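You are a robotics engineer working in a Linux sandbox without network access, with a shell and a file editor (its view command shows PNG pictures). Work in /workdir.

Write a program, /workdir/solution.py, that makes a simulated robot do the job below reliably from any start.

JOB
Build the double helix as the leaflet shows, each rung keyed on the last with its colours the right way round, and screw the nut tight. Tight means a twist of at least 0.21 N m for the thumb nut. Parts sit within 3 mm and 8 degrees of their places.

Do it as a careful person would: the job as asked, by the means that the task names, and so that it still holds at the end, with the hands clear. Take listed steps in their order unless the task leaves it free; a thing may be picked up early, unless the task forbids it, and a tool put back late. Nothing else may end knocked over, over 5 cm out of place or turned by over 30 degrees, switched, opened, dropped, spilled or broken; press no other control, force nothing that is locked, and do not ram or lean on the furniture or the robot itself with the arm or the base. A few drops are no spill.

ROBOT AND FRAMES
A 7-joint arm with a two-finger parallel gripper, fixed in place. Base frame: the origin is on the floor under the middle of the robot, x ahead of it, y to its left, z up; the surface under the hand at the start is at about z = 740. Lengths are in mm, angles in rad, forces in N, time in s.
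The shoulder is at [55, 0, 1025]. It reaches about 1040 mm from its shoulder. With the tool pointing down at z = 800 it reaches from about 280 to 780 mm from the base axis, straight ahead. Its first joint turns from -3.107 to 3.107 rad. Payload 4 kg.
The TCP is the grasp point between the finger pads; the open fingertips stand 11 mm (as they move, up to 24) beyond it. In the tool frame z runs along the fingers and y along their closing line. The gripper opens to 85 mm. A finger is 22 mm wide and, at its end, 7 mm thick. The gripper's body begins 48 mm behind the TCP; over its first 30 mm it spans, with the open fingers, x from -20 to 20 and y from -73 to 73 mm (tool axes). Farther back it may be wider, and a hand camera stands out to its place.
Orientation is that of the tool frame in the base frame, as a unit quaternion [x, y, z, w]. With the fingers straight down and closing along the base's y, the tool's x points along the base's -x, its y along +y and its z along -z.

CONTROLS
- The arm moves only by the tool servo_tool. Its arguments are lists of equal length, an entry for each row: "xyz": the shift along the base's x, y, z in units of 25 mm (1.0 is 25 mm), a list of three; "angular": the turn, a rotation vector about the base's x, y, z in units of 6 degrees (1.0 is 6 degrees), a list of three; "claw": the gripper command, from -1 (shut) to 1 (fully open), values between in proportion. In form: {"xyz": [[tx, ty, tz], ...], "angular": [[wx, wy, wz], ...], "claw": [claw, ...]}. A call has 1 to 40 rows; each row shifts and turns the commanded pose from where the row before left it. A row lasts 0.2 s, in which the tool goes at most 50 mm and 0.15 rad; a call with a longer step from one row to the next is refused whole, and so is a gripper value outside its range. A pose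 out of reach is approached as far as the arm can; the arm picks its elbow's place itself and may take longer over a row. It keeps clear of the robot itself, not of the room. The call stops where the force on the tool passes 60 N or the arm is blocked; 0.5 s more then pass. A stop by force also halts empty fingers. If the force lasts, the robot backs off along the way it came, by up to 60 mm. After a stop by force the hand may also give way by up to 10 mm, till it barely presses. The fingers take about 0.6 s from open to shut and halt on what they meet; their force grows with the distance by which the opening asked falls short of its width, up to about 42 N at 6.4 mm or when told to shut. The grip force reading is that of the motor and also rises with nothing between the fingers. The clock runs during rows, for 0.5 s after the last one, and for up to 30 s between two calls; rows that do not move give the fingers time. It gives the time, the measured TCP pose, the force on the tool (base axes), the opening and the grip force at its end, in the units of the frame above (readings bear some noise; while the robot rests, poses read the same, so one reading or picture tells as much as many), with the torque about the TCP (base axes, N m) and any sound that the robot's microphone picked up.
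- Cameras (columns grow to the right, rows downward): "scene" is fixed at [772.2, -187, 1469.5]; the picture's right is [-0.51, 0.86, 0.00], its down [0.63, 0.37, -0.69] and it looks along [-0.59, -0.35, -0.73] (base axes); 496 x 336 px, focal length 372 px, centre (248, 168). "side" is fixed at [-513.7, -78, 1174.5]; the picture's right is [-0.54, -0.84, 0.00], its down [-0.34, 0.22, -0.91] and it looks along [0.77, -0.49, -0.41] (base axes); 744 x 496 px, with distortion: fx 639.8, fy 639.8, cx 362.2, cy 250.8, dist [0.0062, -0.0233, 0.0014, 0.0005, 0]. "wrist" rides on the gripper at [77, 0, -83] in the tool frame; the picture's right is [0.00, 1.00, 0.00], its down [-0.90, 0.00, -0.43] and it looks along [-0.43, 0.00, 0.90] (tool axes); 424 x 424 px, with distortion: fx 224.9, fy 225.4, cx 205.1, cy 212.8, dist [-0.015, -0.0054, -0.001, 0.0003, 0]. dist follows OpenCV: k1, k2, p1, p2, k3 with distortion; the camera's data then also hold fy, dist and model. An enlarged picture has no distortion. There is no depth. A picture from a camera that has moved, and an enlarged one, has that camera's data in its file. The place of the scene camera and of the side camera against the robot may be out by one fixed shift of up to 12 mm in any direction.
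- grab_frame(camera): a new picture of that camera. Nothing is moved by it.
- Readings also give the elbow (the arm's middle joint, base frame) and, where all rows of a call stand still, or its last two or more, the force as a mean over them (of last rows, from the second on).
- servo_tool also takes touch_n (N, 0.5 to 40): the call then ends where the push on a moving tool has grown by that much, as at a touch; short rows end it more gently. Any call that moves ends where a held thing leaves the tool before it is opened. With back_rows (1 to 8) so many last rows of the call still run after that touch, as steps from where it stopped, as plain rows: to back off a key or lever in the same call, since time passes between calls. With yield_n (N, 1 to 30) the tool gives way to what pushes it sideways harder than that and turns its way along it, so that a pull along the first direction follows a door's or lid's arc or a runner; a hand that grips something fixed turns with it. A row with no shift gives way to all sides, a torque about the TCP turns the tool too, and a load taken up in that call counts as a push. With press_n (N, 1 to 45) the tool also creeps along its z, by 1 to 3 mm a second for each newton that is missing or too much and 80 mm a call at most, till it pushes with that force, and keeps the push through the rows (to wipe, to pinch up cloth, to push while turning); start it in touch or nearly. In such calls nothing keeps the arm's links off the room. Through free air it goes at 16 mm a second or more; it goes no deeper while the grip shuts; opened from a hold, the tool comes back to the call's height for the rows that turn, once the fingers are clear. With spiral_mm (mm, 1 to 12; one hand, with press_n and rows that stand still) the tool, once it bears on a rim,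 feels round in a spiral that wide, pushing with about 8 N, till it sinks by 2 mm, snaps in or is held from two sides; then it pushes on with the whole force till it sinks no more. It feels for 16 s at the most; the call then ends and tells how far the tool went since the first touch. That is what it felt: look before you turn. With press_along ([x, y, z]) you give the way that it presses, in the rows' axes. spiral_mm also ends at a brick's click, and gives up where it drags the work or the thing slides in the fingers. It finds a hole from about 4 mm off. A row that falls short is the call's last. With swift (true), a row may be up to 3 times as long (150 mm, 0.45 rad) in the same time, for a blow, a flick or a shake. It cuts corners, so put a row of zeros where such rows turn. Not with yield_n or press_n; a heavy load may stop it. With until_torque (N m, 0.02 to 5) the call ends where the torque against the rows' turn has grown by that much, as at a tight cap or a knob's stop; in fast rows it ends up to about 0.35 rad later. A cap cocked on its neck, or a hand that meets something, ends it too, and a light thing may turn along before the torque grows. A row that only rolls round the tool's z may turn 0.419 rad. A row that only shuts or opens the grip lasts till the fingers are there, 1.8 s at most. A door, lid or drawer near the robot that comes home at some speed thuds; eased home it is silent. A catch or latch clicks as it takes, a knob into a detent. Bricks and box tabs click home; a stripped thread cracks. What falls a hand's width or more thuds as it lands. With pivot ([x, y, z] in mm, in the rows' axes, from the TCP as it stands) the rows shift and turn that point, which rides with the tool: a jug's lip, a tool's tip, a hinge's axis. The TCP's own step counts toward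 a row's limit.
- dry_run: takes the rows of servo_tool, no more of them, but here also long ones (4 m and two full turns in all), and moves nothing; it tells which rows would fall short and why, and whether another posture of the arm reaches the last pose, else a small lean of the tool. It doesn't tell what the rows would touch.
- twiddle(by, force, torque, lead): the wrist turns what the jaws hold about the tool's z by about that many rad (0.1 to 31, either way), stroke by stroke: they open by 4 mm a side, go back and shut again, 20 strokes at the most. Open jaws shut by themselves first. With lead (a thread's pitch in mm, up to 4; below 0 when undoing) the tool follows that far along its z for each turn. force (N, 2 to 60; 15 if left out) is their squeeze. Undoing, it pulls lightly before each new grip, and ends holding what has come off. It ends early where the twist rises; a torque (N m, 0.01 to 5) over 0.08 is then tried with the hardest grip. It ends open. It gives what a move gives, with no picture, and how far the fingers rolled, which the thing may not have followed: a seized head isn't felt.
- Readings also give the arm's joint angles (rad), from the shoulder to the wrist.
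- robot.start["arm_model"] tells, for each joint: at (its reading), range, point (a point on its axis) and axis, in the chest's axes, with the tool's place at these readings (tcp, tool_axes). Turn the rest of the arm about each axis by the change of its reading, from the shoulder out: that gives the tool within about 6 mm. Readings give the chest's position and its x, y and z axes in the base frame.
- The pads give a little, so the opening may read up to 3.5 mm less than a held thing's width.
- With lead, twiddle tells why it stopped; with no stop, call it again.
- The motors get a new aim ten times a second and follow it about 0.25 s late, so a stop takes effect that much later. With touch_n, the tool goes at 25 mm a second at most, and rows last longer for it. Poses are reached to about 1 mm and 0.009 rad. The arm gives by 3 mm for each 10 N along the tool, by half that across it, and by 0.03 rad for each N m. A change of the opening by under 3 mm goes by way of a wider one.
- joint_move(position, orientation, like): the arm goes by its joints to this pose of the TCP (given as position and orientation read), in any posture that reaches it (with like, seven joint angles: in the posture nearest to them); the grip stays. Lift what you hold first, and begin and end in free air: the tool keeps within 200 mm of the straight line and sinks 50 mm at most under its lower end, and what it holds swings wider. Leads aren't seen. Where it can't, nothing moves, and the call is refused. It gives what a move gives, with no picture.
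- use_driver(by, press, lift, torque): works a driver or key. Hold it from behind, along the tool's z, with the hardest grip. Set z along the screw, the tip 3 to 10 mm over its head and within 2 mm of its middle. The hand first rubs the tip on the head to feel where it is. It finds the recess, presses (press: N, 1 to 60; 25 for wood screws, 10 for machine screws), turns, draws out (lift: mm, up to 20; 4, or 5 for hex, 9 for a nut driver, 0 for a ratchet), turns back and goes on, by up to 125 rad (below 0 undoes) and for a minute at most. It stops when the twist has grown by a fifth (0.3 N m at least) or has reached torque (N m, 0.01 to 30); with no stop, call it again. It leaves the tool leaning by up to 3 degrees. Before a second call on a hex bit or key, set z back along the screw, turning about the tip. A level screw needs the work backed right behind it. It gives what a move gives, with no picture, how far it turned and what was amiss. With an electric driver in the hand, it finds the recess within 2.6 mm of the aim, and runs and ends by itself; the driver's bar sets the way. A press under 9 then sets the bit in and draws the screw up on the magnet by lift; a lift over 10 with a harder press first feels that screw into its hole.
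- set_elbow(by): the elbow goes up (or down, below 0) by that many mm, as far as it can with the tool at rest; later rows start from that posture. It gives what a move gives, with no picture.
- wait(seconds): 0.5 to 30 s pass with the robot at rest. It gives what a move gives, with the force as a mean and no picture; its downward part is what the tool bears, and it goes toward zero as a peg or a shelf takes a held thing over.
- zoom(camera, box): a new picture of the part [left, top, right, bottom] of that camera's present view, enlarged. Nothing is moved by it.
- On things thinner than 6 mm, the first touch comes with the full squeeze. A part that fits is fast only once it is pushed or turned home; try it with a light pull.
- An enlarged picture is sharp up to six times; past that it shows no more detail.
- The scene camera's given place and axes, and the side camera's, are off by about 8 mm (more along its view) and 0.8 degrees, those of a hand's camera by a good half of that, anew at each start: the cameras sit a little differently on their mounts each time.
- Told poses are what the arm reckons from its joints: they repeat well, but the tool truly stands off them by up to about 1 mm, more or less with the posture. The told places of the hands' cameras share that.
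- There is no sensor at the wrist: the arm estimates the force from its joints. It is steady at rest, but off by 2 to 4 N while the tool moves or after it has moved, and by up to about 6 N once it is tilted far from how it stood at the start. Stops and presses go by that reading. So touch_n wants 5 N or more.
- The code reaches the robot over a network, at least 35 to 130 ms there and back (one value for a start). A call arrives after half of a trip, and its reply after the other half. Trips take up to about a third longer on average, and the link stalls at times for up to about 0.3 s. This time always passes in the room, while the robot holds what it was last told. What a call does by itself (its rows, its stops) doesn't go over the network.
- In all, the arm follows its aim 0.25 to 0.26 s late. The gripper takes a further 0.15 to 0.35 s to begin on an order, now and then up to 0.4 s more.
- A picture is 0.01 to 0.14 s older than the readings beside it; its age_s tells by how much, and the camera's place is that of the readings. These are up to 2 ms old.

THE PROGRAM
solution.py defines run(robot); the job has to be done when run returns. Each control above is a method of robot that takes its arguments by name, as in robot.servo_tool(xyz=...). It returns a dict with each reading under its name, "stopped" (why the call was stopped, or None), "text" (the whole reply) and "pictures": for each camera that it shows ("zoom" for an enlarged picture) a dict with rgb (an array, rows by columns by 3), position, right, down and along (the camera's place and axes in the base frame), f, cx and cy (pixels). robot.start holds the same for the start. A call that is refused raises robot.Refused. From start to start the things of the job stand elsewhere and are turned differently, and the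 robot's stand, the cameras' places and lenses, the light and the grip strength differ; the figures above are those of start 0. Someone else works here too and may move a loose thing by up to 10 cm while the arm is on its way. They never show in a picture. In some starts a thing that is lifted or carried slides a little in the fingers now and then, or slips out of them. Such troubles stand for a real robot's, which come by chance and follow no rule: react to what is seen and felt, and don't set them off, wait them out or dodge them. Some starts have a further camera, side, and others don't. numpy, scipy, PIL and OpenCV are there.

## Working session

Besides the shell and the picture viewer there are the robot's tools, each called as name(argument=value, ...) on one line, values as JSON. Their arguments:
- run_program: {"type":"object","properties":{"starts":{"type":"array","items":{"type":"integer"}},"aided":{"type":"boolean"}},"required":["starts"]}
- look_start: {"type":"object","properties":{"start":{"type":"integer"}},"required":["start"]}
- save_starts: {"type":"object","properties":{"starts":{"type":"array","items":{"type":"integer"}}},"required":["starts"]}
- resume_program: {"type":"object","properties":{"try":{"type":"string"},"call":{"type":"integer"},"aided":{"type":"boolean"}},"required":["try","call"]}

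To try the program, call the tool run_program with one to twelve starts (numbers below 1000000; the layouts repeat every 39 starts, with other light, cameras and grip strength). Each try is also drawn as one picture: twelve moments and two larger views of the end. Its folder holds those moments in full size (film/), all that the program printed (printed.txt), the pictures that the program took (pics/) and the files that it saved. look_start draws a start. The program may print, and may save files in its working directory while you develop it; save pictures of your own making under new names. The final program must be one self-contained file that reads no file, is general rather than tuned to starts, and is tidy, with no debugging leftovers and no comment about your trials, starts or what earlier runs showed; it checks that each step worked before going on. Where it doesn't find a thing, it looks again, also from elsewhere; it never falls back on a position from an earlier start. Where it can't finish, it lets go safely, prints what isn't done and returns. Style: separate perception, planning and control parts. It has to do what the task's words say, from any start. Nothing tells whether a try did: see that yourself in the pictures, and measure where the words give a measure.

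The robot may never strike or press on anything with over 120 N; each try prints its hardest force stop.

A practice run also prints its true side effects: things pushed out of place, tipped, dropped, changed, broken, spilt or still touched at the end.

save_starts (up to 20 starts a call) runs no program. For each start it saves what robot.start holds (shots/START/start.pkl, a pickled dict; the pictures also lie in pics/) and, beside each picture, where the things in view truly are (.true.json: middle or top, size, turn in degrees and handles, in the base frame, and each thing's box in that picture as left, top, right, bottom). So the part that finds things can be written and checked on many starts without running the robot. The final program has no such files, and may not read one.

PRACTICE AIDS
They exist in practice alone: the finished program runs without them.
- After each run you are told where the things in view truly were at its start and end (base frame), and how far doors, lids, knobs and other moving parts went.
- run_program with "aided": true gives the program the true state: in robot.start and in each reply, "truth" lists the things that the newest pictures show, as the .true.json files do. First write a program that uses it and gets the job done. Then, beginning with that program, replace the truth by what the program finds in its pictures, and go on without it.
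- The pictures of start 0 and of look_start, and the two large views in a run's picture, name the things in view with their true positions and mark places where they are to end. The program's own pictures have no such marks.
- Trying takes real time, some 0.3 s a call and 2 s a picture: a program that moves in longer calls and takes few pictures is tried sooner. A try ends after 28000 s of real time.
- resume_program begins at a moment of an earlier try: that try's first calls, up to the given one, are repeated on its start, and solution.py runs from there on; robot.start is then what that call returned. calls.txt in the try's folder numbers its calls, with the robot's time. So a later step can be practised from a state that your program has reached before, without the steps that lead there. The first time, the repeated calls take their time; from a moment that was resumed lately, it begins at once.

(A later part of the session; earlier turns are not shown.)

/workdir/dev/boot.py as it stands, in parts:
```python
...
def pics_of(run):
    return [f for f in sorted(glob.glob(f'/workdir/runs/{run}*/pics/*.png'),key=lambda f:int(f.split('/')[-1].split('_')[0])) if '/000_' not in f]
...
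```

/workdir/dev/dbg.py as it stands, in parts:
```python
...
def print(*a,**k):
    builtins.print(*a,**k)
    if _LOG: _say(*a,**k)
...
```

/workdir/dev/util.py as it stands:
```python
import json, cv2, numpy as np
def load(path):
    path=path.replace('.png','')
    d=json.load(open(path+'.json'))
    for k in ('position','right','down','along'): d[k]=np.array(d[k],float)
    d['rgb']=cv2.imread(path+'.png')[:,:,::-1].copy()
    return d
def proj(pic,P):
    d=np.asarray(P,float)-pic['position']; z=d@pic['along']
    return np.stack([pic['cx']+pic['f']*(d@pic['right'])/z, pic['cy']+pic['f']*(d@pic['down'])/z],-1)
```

```bash
cd /workdir/dev && cat > t24.py <<'E'
from boot import *
run=sys.argv[1]; a,b=int(sys.argv[2]),int(sys.argv[3])
fs=pics_of(run); calls=[l.split() for l in open(f'/workdir/runs/{run}/calls.txt')]
pc=[c for c in calls if c[-1] in('zoom','grab_frame')]
last=None
for k,(f,c) in enumerate(zip(fs,pc)):
    if not a<=float(c[1])<=b: continue
    n=f.split('/')[-1][:-4]
    if 'scene' in n: print(n,end=' '); continue
    j=json.load(open(f[:-4]+'.json')); p=np.array(j['position'])
    if last is None or np.linalg.norm(p-last)>1: print('\nc%s t%s'%(c[0],c[1]),p.round().astype(int),end=' ')
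    print(n,end=' '); last=p
print(len(fs),len(pc))
E
python t24.py 041_start28 75 420 | sed 's/_wrist/w/g;s/_zoom/z/g;s/_scene/s/g'
```

```text
c39 t78.5 [ 361 -336 1082] 048w 049z 050z 051s 055s 057s 059s 
c52 t98.8 [ 564 -215  874] 062w 063z 
c59 t105.5 [ 565 -214  851] 070z 071z 072s 077s 079s 
c69 t128.2 [ 262 -358  819] 082z 083z 
c78 t141.8 [ 293 -431 1240] 093w 
c81 t147.3 [ 431 -217 1240] 096w 097z 
c85 t151.2 [ 483 -246 1240] 101w 
c88 t156.6 [ 550   12 1240] 105w 106s 
c92 t163.0 [ 437 -130 1140] 109z 
c95 t167.9 [ 275 -334 1140] 113z 
c98 t172.4 [ 474 -325 1140] 116z 
c101 t177.1 [ 341 -462 1140] 120z 
c104 t183.6 [ 575 -164 1139] 123z 
c107 t187.2 [ 532 -189 1139] 127z 
c110 t192.2 [ 377 -397 1141] 130z 
c113 t196.8 [ 575 -383 1140] 134z 
c116 t201.2 [ 446 -523 1140] 137z 
c119 t207.6 [ 673 -217 1140] 141z 
c122 t211.2 [ 703 -148 1160] 144w 
c125 t219.3 [ 506 -486 1160] 148w 
c128 t227.2 [ 157 -388 1160] 151w 
c131 t234.3 [ 402 -238 1140] 155z 
c134 t239.3 [ 194 -394 1140] 158z 
c137 t243.8 [ 389 -436 1140] 161z 162s 165s 
c144 t252.6 [ 446 -448  884] 168w 169z 
c151 t259.6 [ 447 -448  885] 175z 176s 
c155 t266.1 [ 390 -393  876] 179z 186s 188s 
c166 t284.2 [ 277 -364  920] 191w 192z 
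c171 t292.4 [ 292 -431 1240] 196w 
c174 t297.9 [ 430 -216 1240] 200w 
c177 t301.8 [ 484 -246 1240] 203w 
c180 t307.4 [ 549   11 1240] 206w 207z 208s 
c185 t314.8 [ 388 -166 1140] 211z 
c188 t319.8 [ 194 -342 1140] 214z 
c191 t324.3 [ 391 -366 1139] 217z 219s 
c196 t331.7 [ 286 -460  857] 223w 224z 
c203 t338.8 [ 285 -459  856] 230z 
c206 t343.9 [ 333 -432  868] 234z 
c214 t358.1 [ 292 -431 1241] 242w 
c217 t363.6 [ 430 -215 1240] 246w 
c220 t367.5 [ 484 -247 1240] 249w 
c223 t373.2 [ 549   12 1240] 252w 253z 254s 
c228 t380.5 [ 408 -152 1140] 257z 
c231 t385.4 [ 229 -342 1140] 260z 
c234 t390.0 [ 429 -350 1140] 263z 264s 267s 269s 
c243 t398.6 [ 362 -463  856] 272w 273z 
c250 t405.6 [ 363 -464  856] 279z 280s 
c254 t411.0 [ 354 -433  867] 283z 364 364
```

```bash
cd /workdir && md5sum solution.py final_v1.py && wc -l solution.py src/*.py && ls runs | tail -20 && python dev/t24.py 041_start28 100 420 | head -80
```

```text
58eabda138b2650f2233e2bab3212fdf  solution.py
58eabda138b2650f2233e2bab3212fdf  final_v1.py
  2298 solution.py
    44 src/0_head.py
    84 src/a_geometry.py
   154 src/b_shapes.py
   119 src/c_parts.py
   153 src/d_view.py
   202 src/e_detect.py
    72 src/e_fallen.py
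    25 src/f_calib.py
   223 src/f_look.py
   551 src/g_plan.py
   120 src/h_control.py
   554 src/i_job.py
  4599 total
040_start82
040_start83
040_start84
040_start85
040_start86
040_start87
041_start20
041_start21
041_start22
041_start23
041_start24
041_start25
041_start26
041_start27
041_start28
041_start29
041_start30
041_start31
042_start23
042_start28

c59 t105.5 [ 565 -214  851] 070_zoom 071_zoom 072_scene 077_scene 079_scene 
c69 t128.2 [ 262 -358  819] 082_zoom 083_zoom 
c78 t141.8 [ 293 -431 1240] 093_wrist 
c81 t147.3 [ 431 -217 1240] 096_wrist 097_zoom 
c85 t151.2 [ 483 -246 1240] 101_wrist 
c88 t156.6 [ 550   12 1240] 105_wrist 106_scene 
c92 t163.0 [ 437 -130 1140] 109_zoom 
c95 t167.9 [ 275 -334 1140] 113_zoom 
c98 t172.4 [ 474 -325 1140] 116_zoom 
c101 t177.1 [ 341 -462 1140] 120_zoom 
c104 t183.6 [ 575 -164 1139] 123_zoom 
c107 t187.2 [ 532 -189 1139] 127_zoom 
c110 t192.2 [ 377 -397 1141] 130_zoom 
c113 t196.8 [ 575 -383 1140] 134_zoom 
c116 t201.2 [ 446 -523 1140] 137_zoom 
c119 t207.6 [ 673 -217 1140] 141_zoom 
c122 t211.2 [ 703 -148 1160] 144_wrist 
c125 t219.3 [ 506 -486 1160] 148_wrist 
c128 t227.2 [ 157 -388 1160] 151_wrist 
c131 t234.3 [ 402 -238 1140] 155_zoom 
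c134 t239.3 [ 194 -394 1140] 158_zoom 
c137 t243.8 [ 389 -436 1140] 161_zoom 162_scene 165_scene 
c144 t252.6 [ 446 -448  884] 168_wrist 169_zoom 
c151 t259.6 [ 447 -448  885] 175_zoom 176_scene 
c155 t266.1 [ 390 -393  876] 179_zoom 186_scene 188_scene 
c166 t284.2 [ 277 -364  920] 191_wrist 192_zoom 
c171 t292.4 [ 292 -431 1240] 196_wrist 
c174 t297.9 [ 430 -216 1240] 200_wrist 
c177 t301.8 [ 484 -246 1240] 203_wrist 
c180 t307.4 [ 549   11 1240] 206_wrist 207_zoom 208_scene 
c185 t314.8 [ 388 -166 1140] 211_zoom 
c188 t319.8 [ 194 -342 1140] 214_zoom 
c191 t324.3 [ 391 -366 1139] 217_zoom 219_scene 
c196 t331.7 [ 286 -460  857] 223_wrist 224_zoom 
c203 t338.8 [ 285 -459  856] 230_zoom 
c206 t343.9 [ 333 -432  868] 234_zoom 
c214 t358.1 [ 292 -431 1241] 242_wrist 
c217 t363.6 [ 430 -215 1240] 246_wrist 
c220 t367.5 [ 484 -247 1240] 249_wrist 
c223 t373.2 [ 549   12 1240] 252_wrist 253_zoom 254_scene 
c228 t380.5 [ 408 -152 1140] 257_zoom 
c231 t385.4 [ 229 -342 1140] 260_zoom 
c234 t390.0 [ 429 -350 1140] 263_zoom 264_scene 267_scene 269_scene 
c243 t398.6 [ 362 -463  856] 272_wrist 273_zoom 
c250 t405.6 [ 363 -464  856] 279_zoom 280_scene 
c254 t411.0 [ 354 -433  867] 283_zoom 364 364
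```

```bash
cd /workdir && cat src/i_job.py
```

```text
# --------------------------------------------------------------------------
# Control: the steps of the job
# --------------------------------------------------------------------------

SNUG, TIGHT = 0.3, 0.38     # N m: the nut is run down to the first twist and checked with the second
ALOFT = 370.0               # the height over the table from which nothing is in the arm's way
MOST_STEPS = 200
MOST_SETBACKS = 12          # in a row, without another part going on


class Setback(Exception):
    """A step did not work out; the message tells what was seen or felt."""


class Builder:
    """Does the job step by step. Each step is checked; after a setback it frees the hand and looks anew."""

    def __init__(self, robot):
        self.mishaps = (Setback, robot.Refused, ValueError, cv2.error)
        self.hand = Hand(robot)
        self.eyes = Eyes(robot, self.hand)
        self.reach = Reach(robot.start)
        self.scene = Scene()
        self.look = Lookout(self.eyes, self.scene)
        self.middle = self.first_glance()
        self.views, self.inspected = [], []  # the last survey's pictures, and its closer looks: (place, things)
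        self.doubtful = []                  # places where a part could not be taken
        self.held = self.load = None        # the part in the fingers and its pose in the tool frame
        self.threaded = None                # the kind of a part that may be on the rod, but is not yet proven
        self.stale = True                   # whether the table has to be looked over again
        self.tight = False

    # ---- moving about

    def travel(self, goal):
        """Go to a pose by a clear route. An arm that has wound itself up is set right high over the table."""
        hand = self.hand
        for attempt in range(3):
            if hand.wound_up and attempt:
                self.go_aloft()
            if hand.wound_up and hand.pose.p[2] > self.scene.table + ALOFT:
                hand.change_posture(self.reach.easy_joints(hand.pose))
                trace("unwound", hand)
            load = self.load if self.held is not None and self.held.kind != "nut" else None
            legs = route(self.scene, self.reach, hand.aim, hand.roll, goal, hand.opening, load)
            if legs is None:
                raise Setback("there is no clear way for the hand")
            arrived = self.pass_along(stretches(self.scene, legs, hand.opening, load))
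            hand.settle()
            trace("travel", arrived, hand, self.reach.posture(goal))
            self.check_grip()
            if arrived:
                return
        raise Setback("the hand did not get where it was sent")

    def pass_along(self, runs):
        """Follow a route with an eye on the stand; back out if it has been moved or the hand meets something."""
        hand, passed = self.hand, [self.hand.pose]
        for watch, poses in runs:
            if watch and self.look.stand_has_moved():
                self.go_aloft()
                raise Setback("the stand has been moved")
            passed += poses
            if not hand.follow(poses):
                if not hand.pushed:
                    return False
                here = np.argmin([pose.gap(hand.pose)[0] for pose in passed])
                hand.follow(passed[:here][::-1][:4], 20)
                self.go_aloft()
                raise Setback("the hand met something on its way")
        return True

    def go_aloft(self):
        self.rise(max(self.scene.table + ALOFT + 20 - self.hand.aim.p[2], 0))

    def rise(self, by):
        self.hand.go(self.reach.within(self.hand.aim.raised(by)))

    # ---- finding things

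    def first_glance(self):
        """The bearing of the work from the shoulder, as the fixed camera shows it."""
        view, ahead = self.eyes.frame("scene"), self.hand.pose.p
        found = [(pose, q) for _, pose, q in find_rungs(view, TABLE_Z, ahead, 850)]
        places = [pose.p for pose, q in found + find_stand(view, TABLE_Z, ahead, 850) if q > 0.6] or [ahead]
        facing = bearing(ahead - self.reach.shoulder)
        sides = [wrap(bearing(p - self.reach.shoulder) - facing) for p in places]
        return facing + float(np.mean(np.percentile(sides, (10, 90))))

    def survey(self):
        """Look over the table, from more and more places until nothing is missing."""
        scene, look, hand = self.scene, self.look, self.hand
        side = 1 if wrap(bearing(hand.pose.p - self.reach.shoulder) - self.middle) > 0 else -1
        doubtful = self.doubtful + [t.middle for t in scene.things if t.fallen]
        self.views, self.inspected, stands, nut = [], [], [], None
        for pose in viewpoints(self.reach, scene.table, self.middle, side):
            self.travel(pose)
            if hand.opening < 80:
                hand.open_to(85)
            view = self.eyes.frame()
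            self.views.append(view)
            stands += look.stands(view, view.pose.p, 400)
            nut = nut or look.nut(view, view.pose.p, 400)
            stand, q = max(stands, key=lambda f: f[1], default=(None, 0))
            if q >= SURE and (scene.stand is None or np.linalg.norm(stand.p - scene.stand.p) > 12):
                scene.stand = Pose.flat((*stand.p[:2], scene.table), stand.yaw)
            if len(self.views) >= 4 and scene.stand is not None:
                if len(self.views) == 4 or scene.leaflet is None:
                    look.leaflet([*self.views[1:], self.eyes.frame("scene")])
                scene.things = [nut] if nut else []
                unsure = look.take_stock(self.views)
                if self.eyes.calibrated:
                    self.clear_up(doubtful, unsure + [scene.stand.p])
                if not scene.missing():
                    break
        if scene.stand is None:
            raise Setback("the stand is not to be seen")
        scene.mark_ground(self.reach.shoulder)
        look.begin_watch()
        self.stale, self.doubtful = False, []

    def clear_up(self, doubtful, unsure):
        """Inspect the places where something went amiss and, while a part is missing, those where it may lie."""
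        scene = self.scene
        for place, things in self.inspected:
            scene.correct(place, things)
        for k, place in enumerate(doubtful + unsure):
            settled = [p for p, _ in self.inspected] + [t.middle for _, things in self.inspected for t in things]
            if (k < len(doubtful) or scene.missing()) and all(np.linalg.norm((p - place)[:2]) > 25 for p in settled):
                self.inspected.append((place, self.inspect(place)))

    def inspect(self, place):
        """Look at a place from all round and note what lies there, whichever way up."""
        scene, views = self.scene, []
        for pose in inspection_poses(scene, self.reach, place):
            self.travel(pose)
            views.append(self.eyes.close_up((*place[:2], scene.table + 15), 110, self.look.screens()))
            if len(views) >= 3:
                things = self.look.from_all_round(views, place)
                scene.correct(place, things)
                if not scene.missing():
                    break
        return things

    def calibrate(self):
        """Find the wrist camera's true place from views of the stand from all sides."""
        sightings = []
        for pose in calibration_poses(self.reach, self.scene.stand):
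            self.travel(pose)
            sightings += filter(None, [self.look.stand()])
        if len(sightings) < 4:
            raise Setback("the stand was not seen from all sides")
        mount, stand, misses = calibrate(sightings, self.scene.stand)
        if max(misses) > 0.7 and len(sightings) > 4:
            del sightings[int(np.argmax(misses))]
            mount, stand, misses = calibrate(sightings, self.scene.stand)
        trace("mount", mount, stand, misses)
        if max(misses) > 0.7:
            raise Setback("the views of the stand do not agree")
        self.eyes.mount, self.eyes.calibrated = mount, True
        self.scene.stand, self.scene.table = stand, stand.p[2]
        for view in self.views:
            view.mount = mount
        self.look.leaflet(self.views[1:])
        self.look.take_stock(self.views)
        self.look.begin_watch()

    # ---- taking and putting down

    def lost_hold(self):
        return self.held is not None and self.hand.opening < self.held.width(self.load) - 6

    def check_grip(self):
        if self.lost_hold():
            raise Setback(f"the fingers have closed: the {self.held.name} is out of them")

    def measure_load(self):
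        self.check_grip()
        load = self.look.held(self.held, self.load)
        if load is None:
            raise Setback(f"the {self.held.name} is not seen in the fingers")
        self.load = load

    def grasp(self, part, grip):
        """Come down on a part that has just been measured, and shut the fingers on it."""
        hand = self.hand
        hand.steer(short_of(part, grip, 28), 20)
        hand.steer(short_of(part, grip, 24))
        if not hand.feel(grip, 6, 10):
            hand.go(short_of(part, hand.aim, 40))
            raise Setback(f"the fingers met something over the {part.name}")
        hand.shut()
        trace("shut", hand)
        load = hand.pose.inv() @ part.pose
        if abs(hand.opening - part.width(load)) > 3.5:
            raise Setback(f"the fingers did not close on the {part.name}")
        self.held, self.load = part, load

    def take(self, thing, colour):
        """Pick a part up from the table; a rung, if it can be, by its arm of that colour."""
        scene, reach, hand = self.scene, self.reach, self.hand
        self.doubtful, way = [thing.middle], best_grip(scene, reach, thing, colour)
        for _ in range(3):
            if way.grip is None:
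                raise Setback(f"there is no way for the hand to take the {thing.name}")
            hand.open_to(way.opening)
            self.travel(reach.within(short_of(thing, way.grip, HOVER)))
            self.look.neighbours(thing.pose.p)
            if not self.look.measure(thing):
                raise Setback(f"the {thing.name} is not as it was seen")
            way = best_grip(scene, reach, thing, colour, hand.pose)
            if way.grip is not None and lined_up(reach, thing, way, hand.pose):
                break
        else:
            raise Setback(f"no way of taking the {thing.name} holds at a closer look")
        if abs(hand.opening - way.opening) > 3:
            hand.open_to(way.opening)
        self.grasp(Thing(way.kind, thing.by_arm(way.kind), thing.fallen), way.grip)
        scene.things, self.doubtful = [t for t in scene.things if t is not thing], []
        hand.go(short_of(thing, way.grip, HOVER if thing.fallen else 30), 10)
        self.measure_load()

    def put_down(self, colour=None, keep_off=()):
        """Lay the held part on a bare place of the table where it can be taken for the rod, by that arm."""
        hand, part = self.hand, self.held
        again = nut_grip(0) if part.kind == "nut" else part.pose.inv() @ part.by_arm(colour or part.kind) @ RUNG_GRIP
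        for lean in np.multiply(MOST_LEAN, (1, 0.7, 0.4)):
            release = set_down(part, self.load, lean) @ self.load.inv()
            spot = free_spot(self.scene, self.reach, part, release, again, hand.pose.p, keep_off)
            if spot is not None:
                break
        else:
            raise Setback(f"there is no room to lay the {part.name} down")
        self.travel(self.reach.within(spot.raised(HOVER) @ release))
        self.load = self.look.held(part, self.load) or self.load
        rest = set_down(part, self.load, lean)
        goal, upright = spot @ rest @ self.load.inv(), rest.slant < 0.1
        hand.steer(goal.raised(35), 25)
        hand.feel(goal.raised(-1.5 * upright), 4, 7)
        self.check_grip()
        trace("put", hand, np.degrees(rest.slant), (spot @ rest).inv() @ hand.pose @ self.load)
        flat = upright and (hand.pose @ self.load).p[2] < self.scene.table + 3
        laid = Thing(part.kind, spot if flat else hand.pose @ self.load, fallen=not flat)
        hand.open_to(part.opening if upright else part.width(self.load) + LETTING_GO)
        self.scene.things.append(laid)
        self.held, self.stale = None, self.stale or not flat
        hand.go(self.reach.within(short_of(laid, hand.aim, HOVER)), 10 if laid.fallen else 25)

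    def free_hand(self):
        """After a setback: take a part that is still held off the rod and lay it down, and come clear."""
        hand = self.hand
        if self.lost_hold():
            self.held = None
        on_rod = self.held is not None and self.threaded and self.height() < ROD_TOP + 10
        if on_rod and not hand.feel(hand.aim.raised(ROD_TOP + 25 - self.height()), 5, 20):
            self.check_grip()
            self.held = None
        if self.held is not None:
            self.threaded = None
            self.put_down()
        elif hand.claw == -1:
            hand.open_to(max(hand.opening + 10, 24))
            self.rise(45)

    # ---- the stand

    def measure_stand(self):
        """Measure the stand from above, with an empty hand."""
        self.hand.open_to(RUNG_OPENING)
        self.travel(calibration_poses(self.reach, self.scene.stand)[2])
        if self.look.stand() is None:
            raise Setback("the stand is not where it was")

    def shift_stand(self):
        """Slide the stand by its rod to where the hand can work on it, first clearing its way."""
        scene, hand = self.scene, self.hand
        self.measure_stand()
        goal = stand_place(scene, self.reach)
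        trace("shift stand", scene.stand, goal)
        if goal is None:
            raise Setback("there is no place for the stand where the hand can work on it")
        shift = goal.p - scene.stand.p
        way = [(Drum(80, 0, 60), scene.stand.shifted(s * shift)) for s in (0.5, 1)]
        for thing in scene.things:
            if any(solid.distance(at.inv()(thing.pose(thing.spine))).min() < 12 for solid, at in way):
                self.take(thing, thing.kind)
                self.put_down(keep_off=way)
                return
        grip = rod_grip(scene, self.reach, shift)
        if grip is None:
            raise Setback("there is no way for the hand to take the stand")
        self.travel(self.reach.within(grip @ Pose(-UP * 45)))
        hand.steer(grip @ Pose(-UP * 30))
        if not hand.feel(grip, 5, 8):
            raise Setback("the fingers met something at the rod")
        hand.shut()
        trace("rod", hand)
        if abs(hand.opening - 8) > 3.5:
            raise Setback("the fingers did not close on the rod")
        hand.go(grip.shifted(shift), 3)
        trace("rod there", hand)
        hand.open_to(RUNG_OPENING)
        scene.stand = scene.stand.shifted((hand.pose.p - grip.p) * (1, 1, 0))
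        hand.go(hand.aim @ Pose(-UP * 45))
        self.measure_stand()

    # ---- onto the rod

    def height(self):
        """How high the held part is on the stand."""
        return (self.hand.pose @ self.load).p[2] - self.scene.stand.p[2]

    def over_tip(self, place):
        """Bring the held part just over the rod's tip. `place(z)` is its pose at that height of the stand."""
        hand, scene = self.hand, self.scene
        for _ in range(3):
            before = scene.stand
            self.travel(self.reach.within(place(ROD_TOP + LOOK) @ self.load.inv()))
            self.measure_load()
            if self.look.stand([(self.held.model, hand.pose @ self.load)]) is None:
                raise Setback("the stand is not where it was")
            if scene.stand.gap(before)[0] < 10:
                break
            if not stand_is_workable(scene, self.reach):
                raise Setback("the stand has moved out of the hand's reach")
        self.threaded = self.held.kind
        for heights in ((22, 12), (7, 3)):
            if not fit_for_rod(self.held, self.load):
                raise Setback(f"the {self.held.name} has slid in the fingers")
            for height in heights:
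                hand.steer(place(ROD_TOP + height) @ self.load.inv())
            if height > 3:
                self.measure_load()
        trace("over tip", hand, place(ROD_TOP + 3).inv() @ hand.pose @ self.load)

    def thread(self, place, depth, force):
        """Set the held part on the rod, its underside at least `depth` below the tip."""
        for _ in range(3):
            self.over_tip(place)
            self.hand.feel(place(ROD_TOP - depth - 4) @ self.load.inv(), 3, force)
            self.measure_load()
            trace("threaded", self.hand, self.height())
            if self.height() < ROD_TOP - depth:
                return
            self.hand.go(self.hand.aim.raised(25), 10)
        raise Setback(f"the {self.held.name} does not go onto the rod")

    # ---- the rungs

    def lower_rung(self, place):
        """Carry the rung down the rod until its slot is over the keys below."""
        hand, bottom = self.hand, seat(self.scene.levels).p[2]
        ease = np.zeros(3)
        for _ in range(5):
            through = hand.feel(place(bottom + 8).shifted(ease) @ self.load.inv(), 5, 14)
            trace("slide", hand, self.height())
            self.measure_load()
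            if through:
                break
            ease += np.clip(0.15 * np.array(hand.reply["force"]), -0.6, 0.6) * (1, 1, 0)
            hand.go(place(self.height() + 2).shifted(ease) @ self.load.inv(), 3)
        else:
            raise Setback("the rung sticks on the rod")
        for yaw in (0, 0.05, -0.05, 0.11, -0.11):
            turned = Pose.flat((0, 0, 0), yaw) @ self.load.inv()
            hand.go(place(bottom + 6) @ turned, 3)
            hand.feel(place(bottom - 2) @ turned, 2, 7)
            self.measure_load()
            trace("seat", hand, self.height() - bottom)
            if self.height() < bottom + 1.5:
                return
        raise Setback("the rung does not go down over the keys")

    def make_room(self):
        """Move a part away that keeps the hand from the next rung. One that is missing may be on the rod."""
        pair, colour = in_the_way(self.scene, self.reach), STRAND[self.scene.levels]
        if pair is None:
            self.threaded = colour if self.scene.missing() else None
            raise Setback(f"no {colour} and {PARTNER[colour]} rung is within reach")
        blocker, thing = pair
        self.take(blocker, blocker.kind)
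        self.put_down(keep_off=[(Drum(120, 0, 60), Pose(thing.middle))])

    def add_rung(self):
        """Put the next rung on, or first lay it down so that it can be held by the right arm."""
        scene, level = self.scene, self.scene.levels
        choice = choose_rung(scene, self.reach)
        if choice is None:
            self.make_room()
            return
        rung, colour = choice
        trace("level", level, colour, rung.pose)
        self.take(rung, colour)
        if self.held.kind != colour or not fit_for_rod(self.held, self.load):
            self.put_down(colour)
            return

        def place(z):
            return scene.stand @ Pose.flat(UP * z, strand_end(level, colour).yaw)

        self.thread(place, 8, 10)
        self.lower_rung(place)
        self.leave_rung()

    def leave_rung(self):
        """Let go on the rod. The fingers open only a little, since one of them is close to the rung's peg."""
        self.hand.open_to(ARM_WIDTH + 5)
        self.held = None
        self.hand.go(self.hand.aim.raised(45), 12)

    def find_on_rod(self):
        """The rung of the next level if it is on the rod; looked for from the end it was held by, then the other."""
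        scene, hand = self.scene, self.hand
        for colour in (self.threaded, PARTNER[self.threaded]):
            over = (strand_end(scene.levels, colour) @ RUNG_GRIP).raised(45)
            if (scene.stand @ over).gap(hand.pose)[0] > 12:
                if np.isinf(thread_cost(scene, self.reach, scene.levels, colour)):
                    continue
                self.measure_stand()
                self.travel(scene.stand @ over)
            rung = self.look.on_rod(scene.stand @ strand_end(scene.levels, colour))
            if rung is not None:
                return rung
        self.threaded = None
        raise Setback("no rung is seen in its place on the rod")

    def check_rung(self):
        """Count the rung that went onto the rod if it sits in its place; else set it straight or take it off."""
        scene, hand = self.scene, self.hand
        for tolerance in (0.024, 0.036, 0.08):
            rung = self.find_on_rod()
            ends = [Thing(kind, rung.by_arm(kind)) for kind in rung.ends]
            part = min(ends, key=lambda end: carry_cost(scene, self.reach, end.pose))
            home = scene.stand @ strand_end(scene.levels, part.kind)
            seated = self.threaded in rung.ends and part.pose.near(home, 2, 0.25)
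            if seated and abs(wrap(part.pose.yaw - home.yaw)) < tolerance:
                scene.levels, self.threaded = scene.levels + 1, None
                hand.go(hand.aim.shifted(30 * heading(hand.aim.yaw)))
                return
            hand.open_to(24)
            self.travel((part.pose @ RUNG_GRIP).raised(45))
            self.grasp(part, part.pose @ RUNG_GRIP)
            if not seated:
                break
            self.threaded = part.kind
            self.measure_load()
            hand.go(Pose.flat((hand.pose @ self.load).p, home.yaw) @ self.load.inv(), 3)
            self.leave_rung()
        raise Setback("the rung does not sit in its place")

    # ---- the nut

    def add_nut(self):
        """Set the nut on the rod's tip and start it on the thread."""
        scene, hand = self.scene, self.hand
        nut = next((t for t in scene.things if t.kind == "nut"), None)
        if nut is None:
            self.threaded = "nut"
            raise Setback("the nut is not to be seen on the table")
        self.take(nut, "nut")
        if not fit_for_rod(self.held, self.load):
            self.put_down()
            return
        yaw = bearing(scene.stand.p - self.reach.shoulder) - self.load.inv().yaw
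        self.thread(lambda z: Pose.flat(scene.stand.p + UP * z, yaw), 4.5, 6)
        hand.twiddle(2 * np.pi, SNUG)
        self.held = None

    def screw_nut(self):
        """Run the nut down and tighten it, setting the fingers true to it before each call."""
        scene, hand = self.scene, self.hand
        upright = nut_grip(bearing(scene.stand.p - self.reach.shoulder))
        if hand.pose.gap(Pose(scene.stand(UP * (ROD_TOP + 16)), hand.pose.R))[0] > 12:
            hand.open_to(NUT_OPENING)
            self.travel(self.reach.within(upright.shifted(scene.stand(UP * (ROD_TOP + 25)))))
        last, firm = np.inf, False
        for _ in range(12):
            nut = self.look.nut_on_rod()
            if nut is None:
                self.threaded = None
                raise Setback("the nut is not seen on the rod")
            height = nut.p[2] - scene.stand.p[2]
            seated = height < NUT_SEAT + 0.8
            trace("nut", height, hand)
            if firm and height > last - 0.3 and not seated:
                hand.twiddle(-np.pi / 2, SNUG)
            axes = tool_axes(hand.pose.yaw)
            hand.steer(Pose(nut.p + upright.p, axes), 5)
            check = firm and seated
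            firm, last = hand.twiddle(0.5 if check else 12, TIGHT if check else SNUG), height
            if check and firm:
                self.tight = True
                self.rise(90)
                return
        raise Setback("the nut does not come tight")

    # ---- the whole

    def step(self):
        """Do what is due next."""
        scene = self.scene
        if self.held is not None or self.hand.claw == -1:
            self.free_hand()
        elif self.threaded == "nut":
            self.screw_nut()
        elif self.threaded:
            self.check_rung()
        elif self.stale:
            self.survey()
        elif not self.eyes.calibrated:
            self.calibrate()
        elif (fallen := choose_fallen(scene, self.reach)) is not None:
            self.take(fallen, fallen.kind)
            self.put_down()
        elif not stand_is_workable(scene, self.reach):
            self.shift_stand()
        elif scene.levels < len(STRAND):
            self.add_rung()
        else:
            self.add_nut()

    def build(self):
        setbacks = 0
        for _ in range(MOST_STEPS):
            levels = self.scene.levels
            try:
                self.step()
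            except self.mishaps as setback:
                print(f"Setback: {setback}.")
                self.stale, setbacks = True, setbacks + 1
            if self.scene.levels > levels:
                setbacks = 0
            if self.tight or setbacks > MOST_SETBACKS:
                break

    def stop(self):
        """Let go safely and come clear."""
        try:
            self.free_hand()
        except self.mishaps:
            if self.held is not None:
                self.hand.feel(self.hand.aim.raised(self.scene.table + 27 - self.hand.aim.p[2]), 5, 7)
            self.hand.open_to(self.hand.opening + 12)
        self.rise(80)


def run(robot):
    builder = Builder(robot)
    builder.build()
    if builder.tight:
        print("Done: all rungs sit in their places and the nut is tight.")
    else:
        builder.stop()
        print(f"Not done: {len(STRAND) - builder.scene.levels} rungs are not in place and the nut is not tight.")
```

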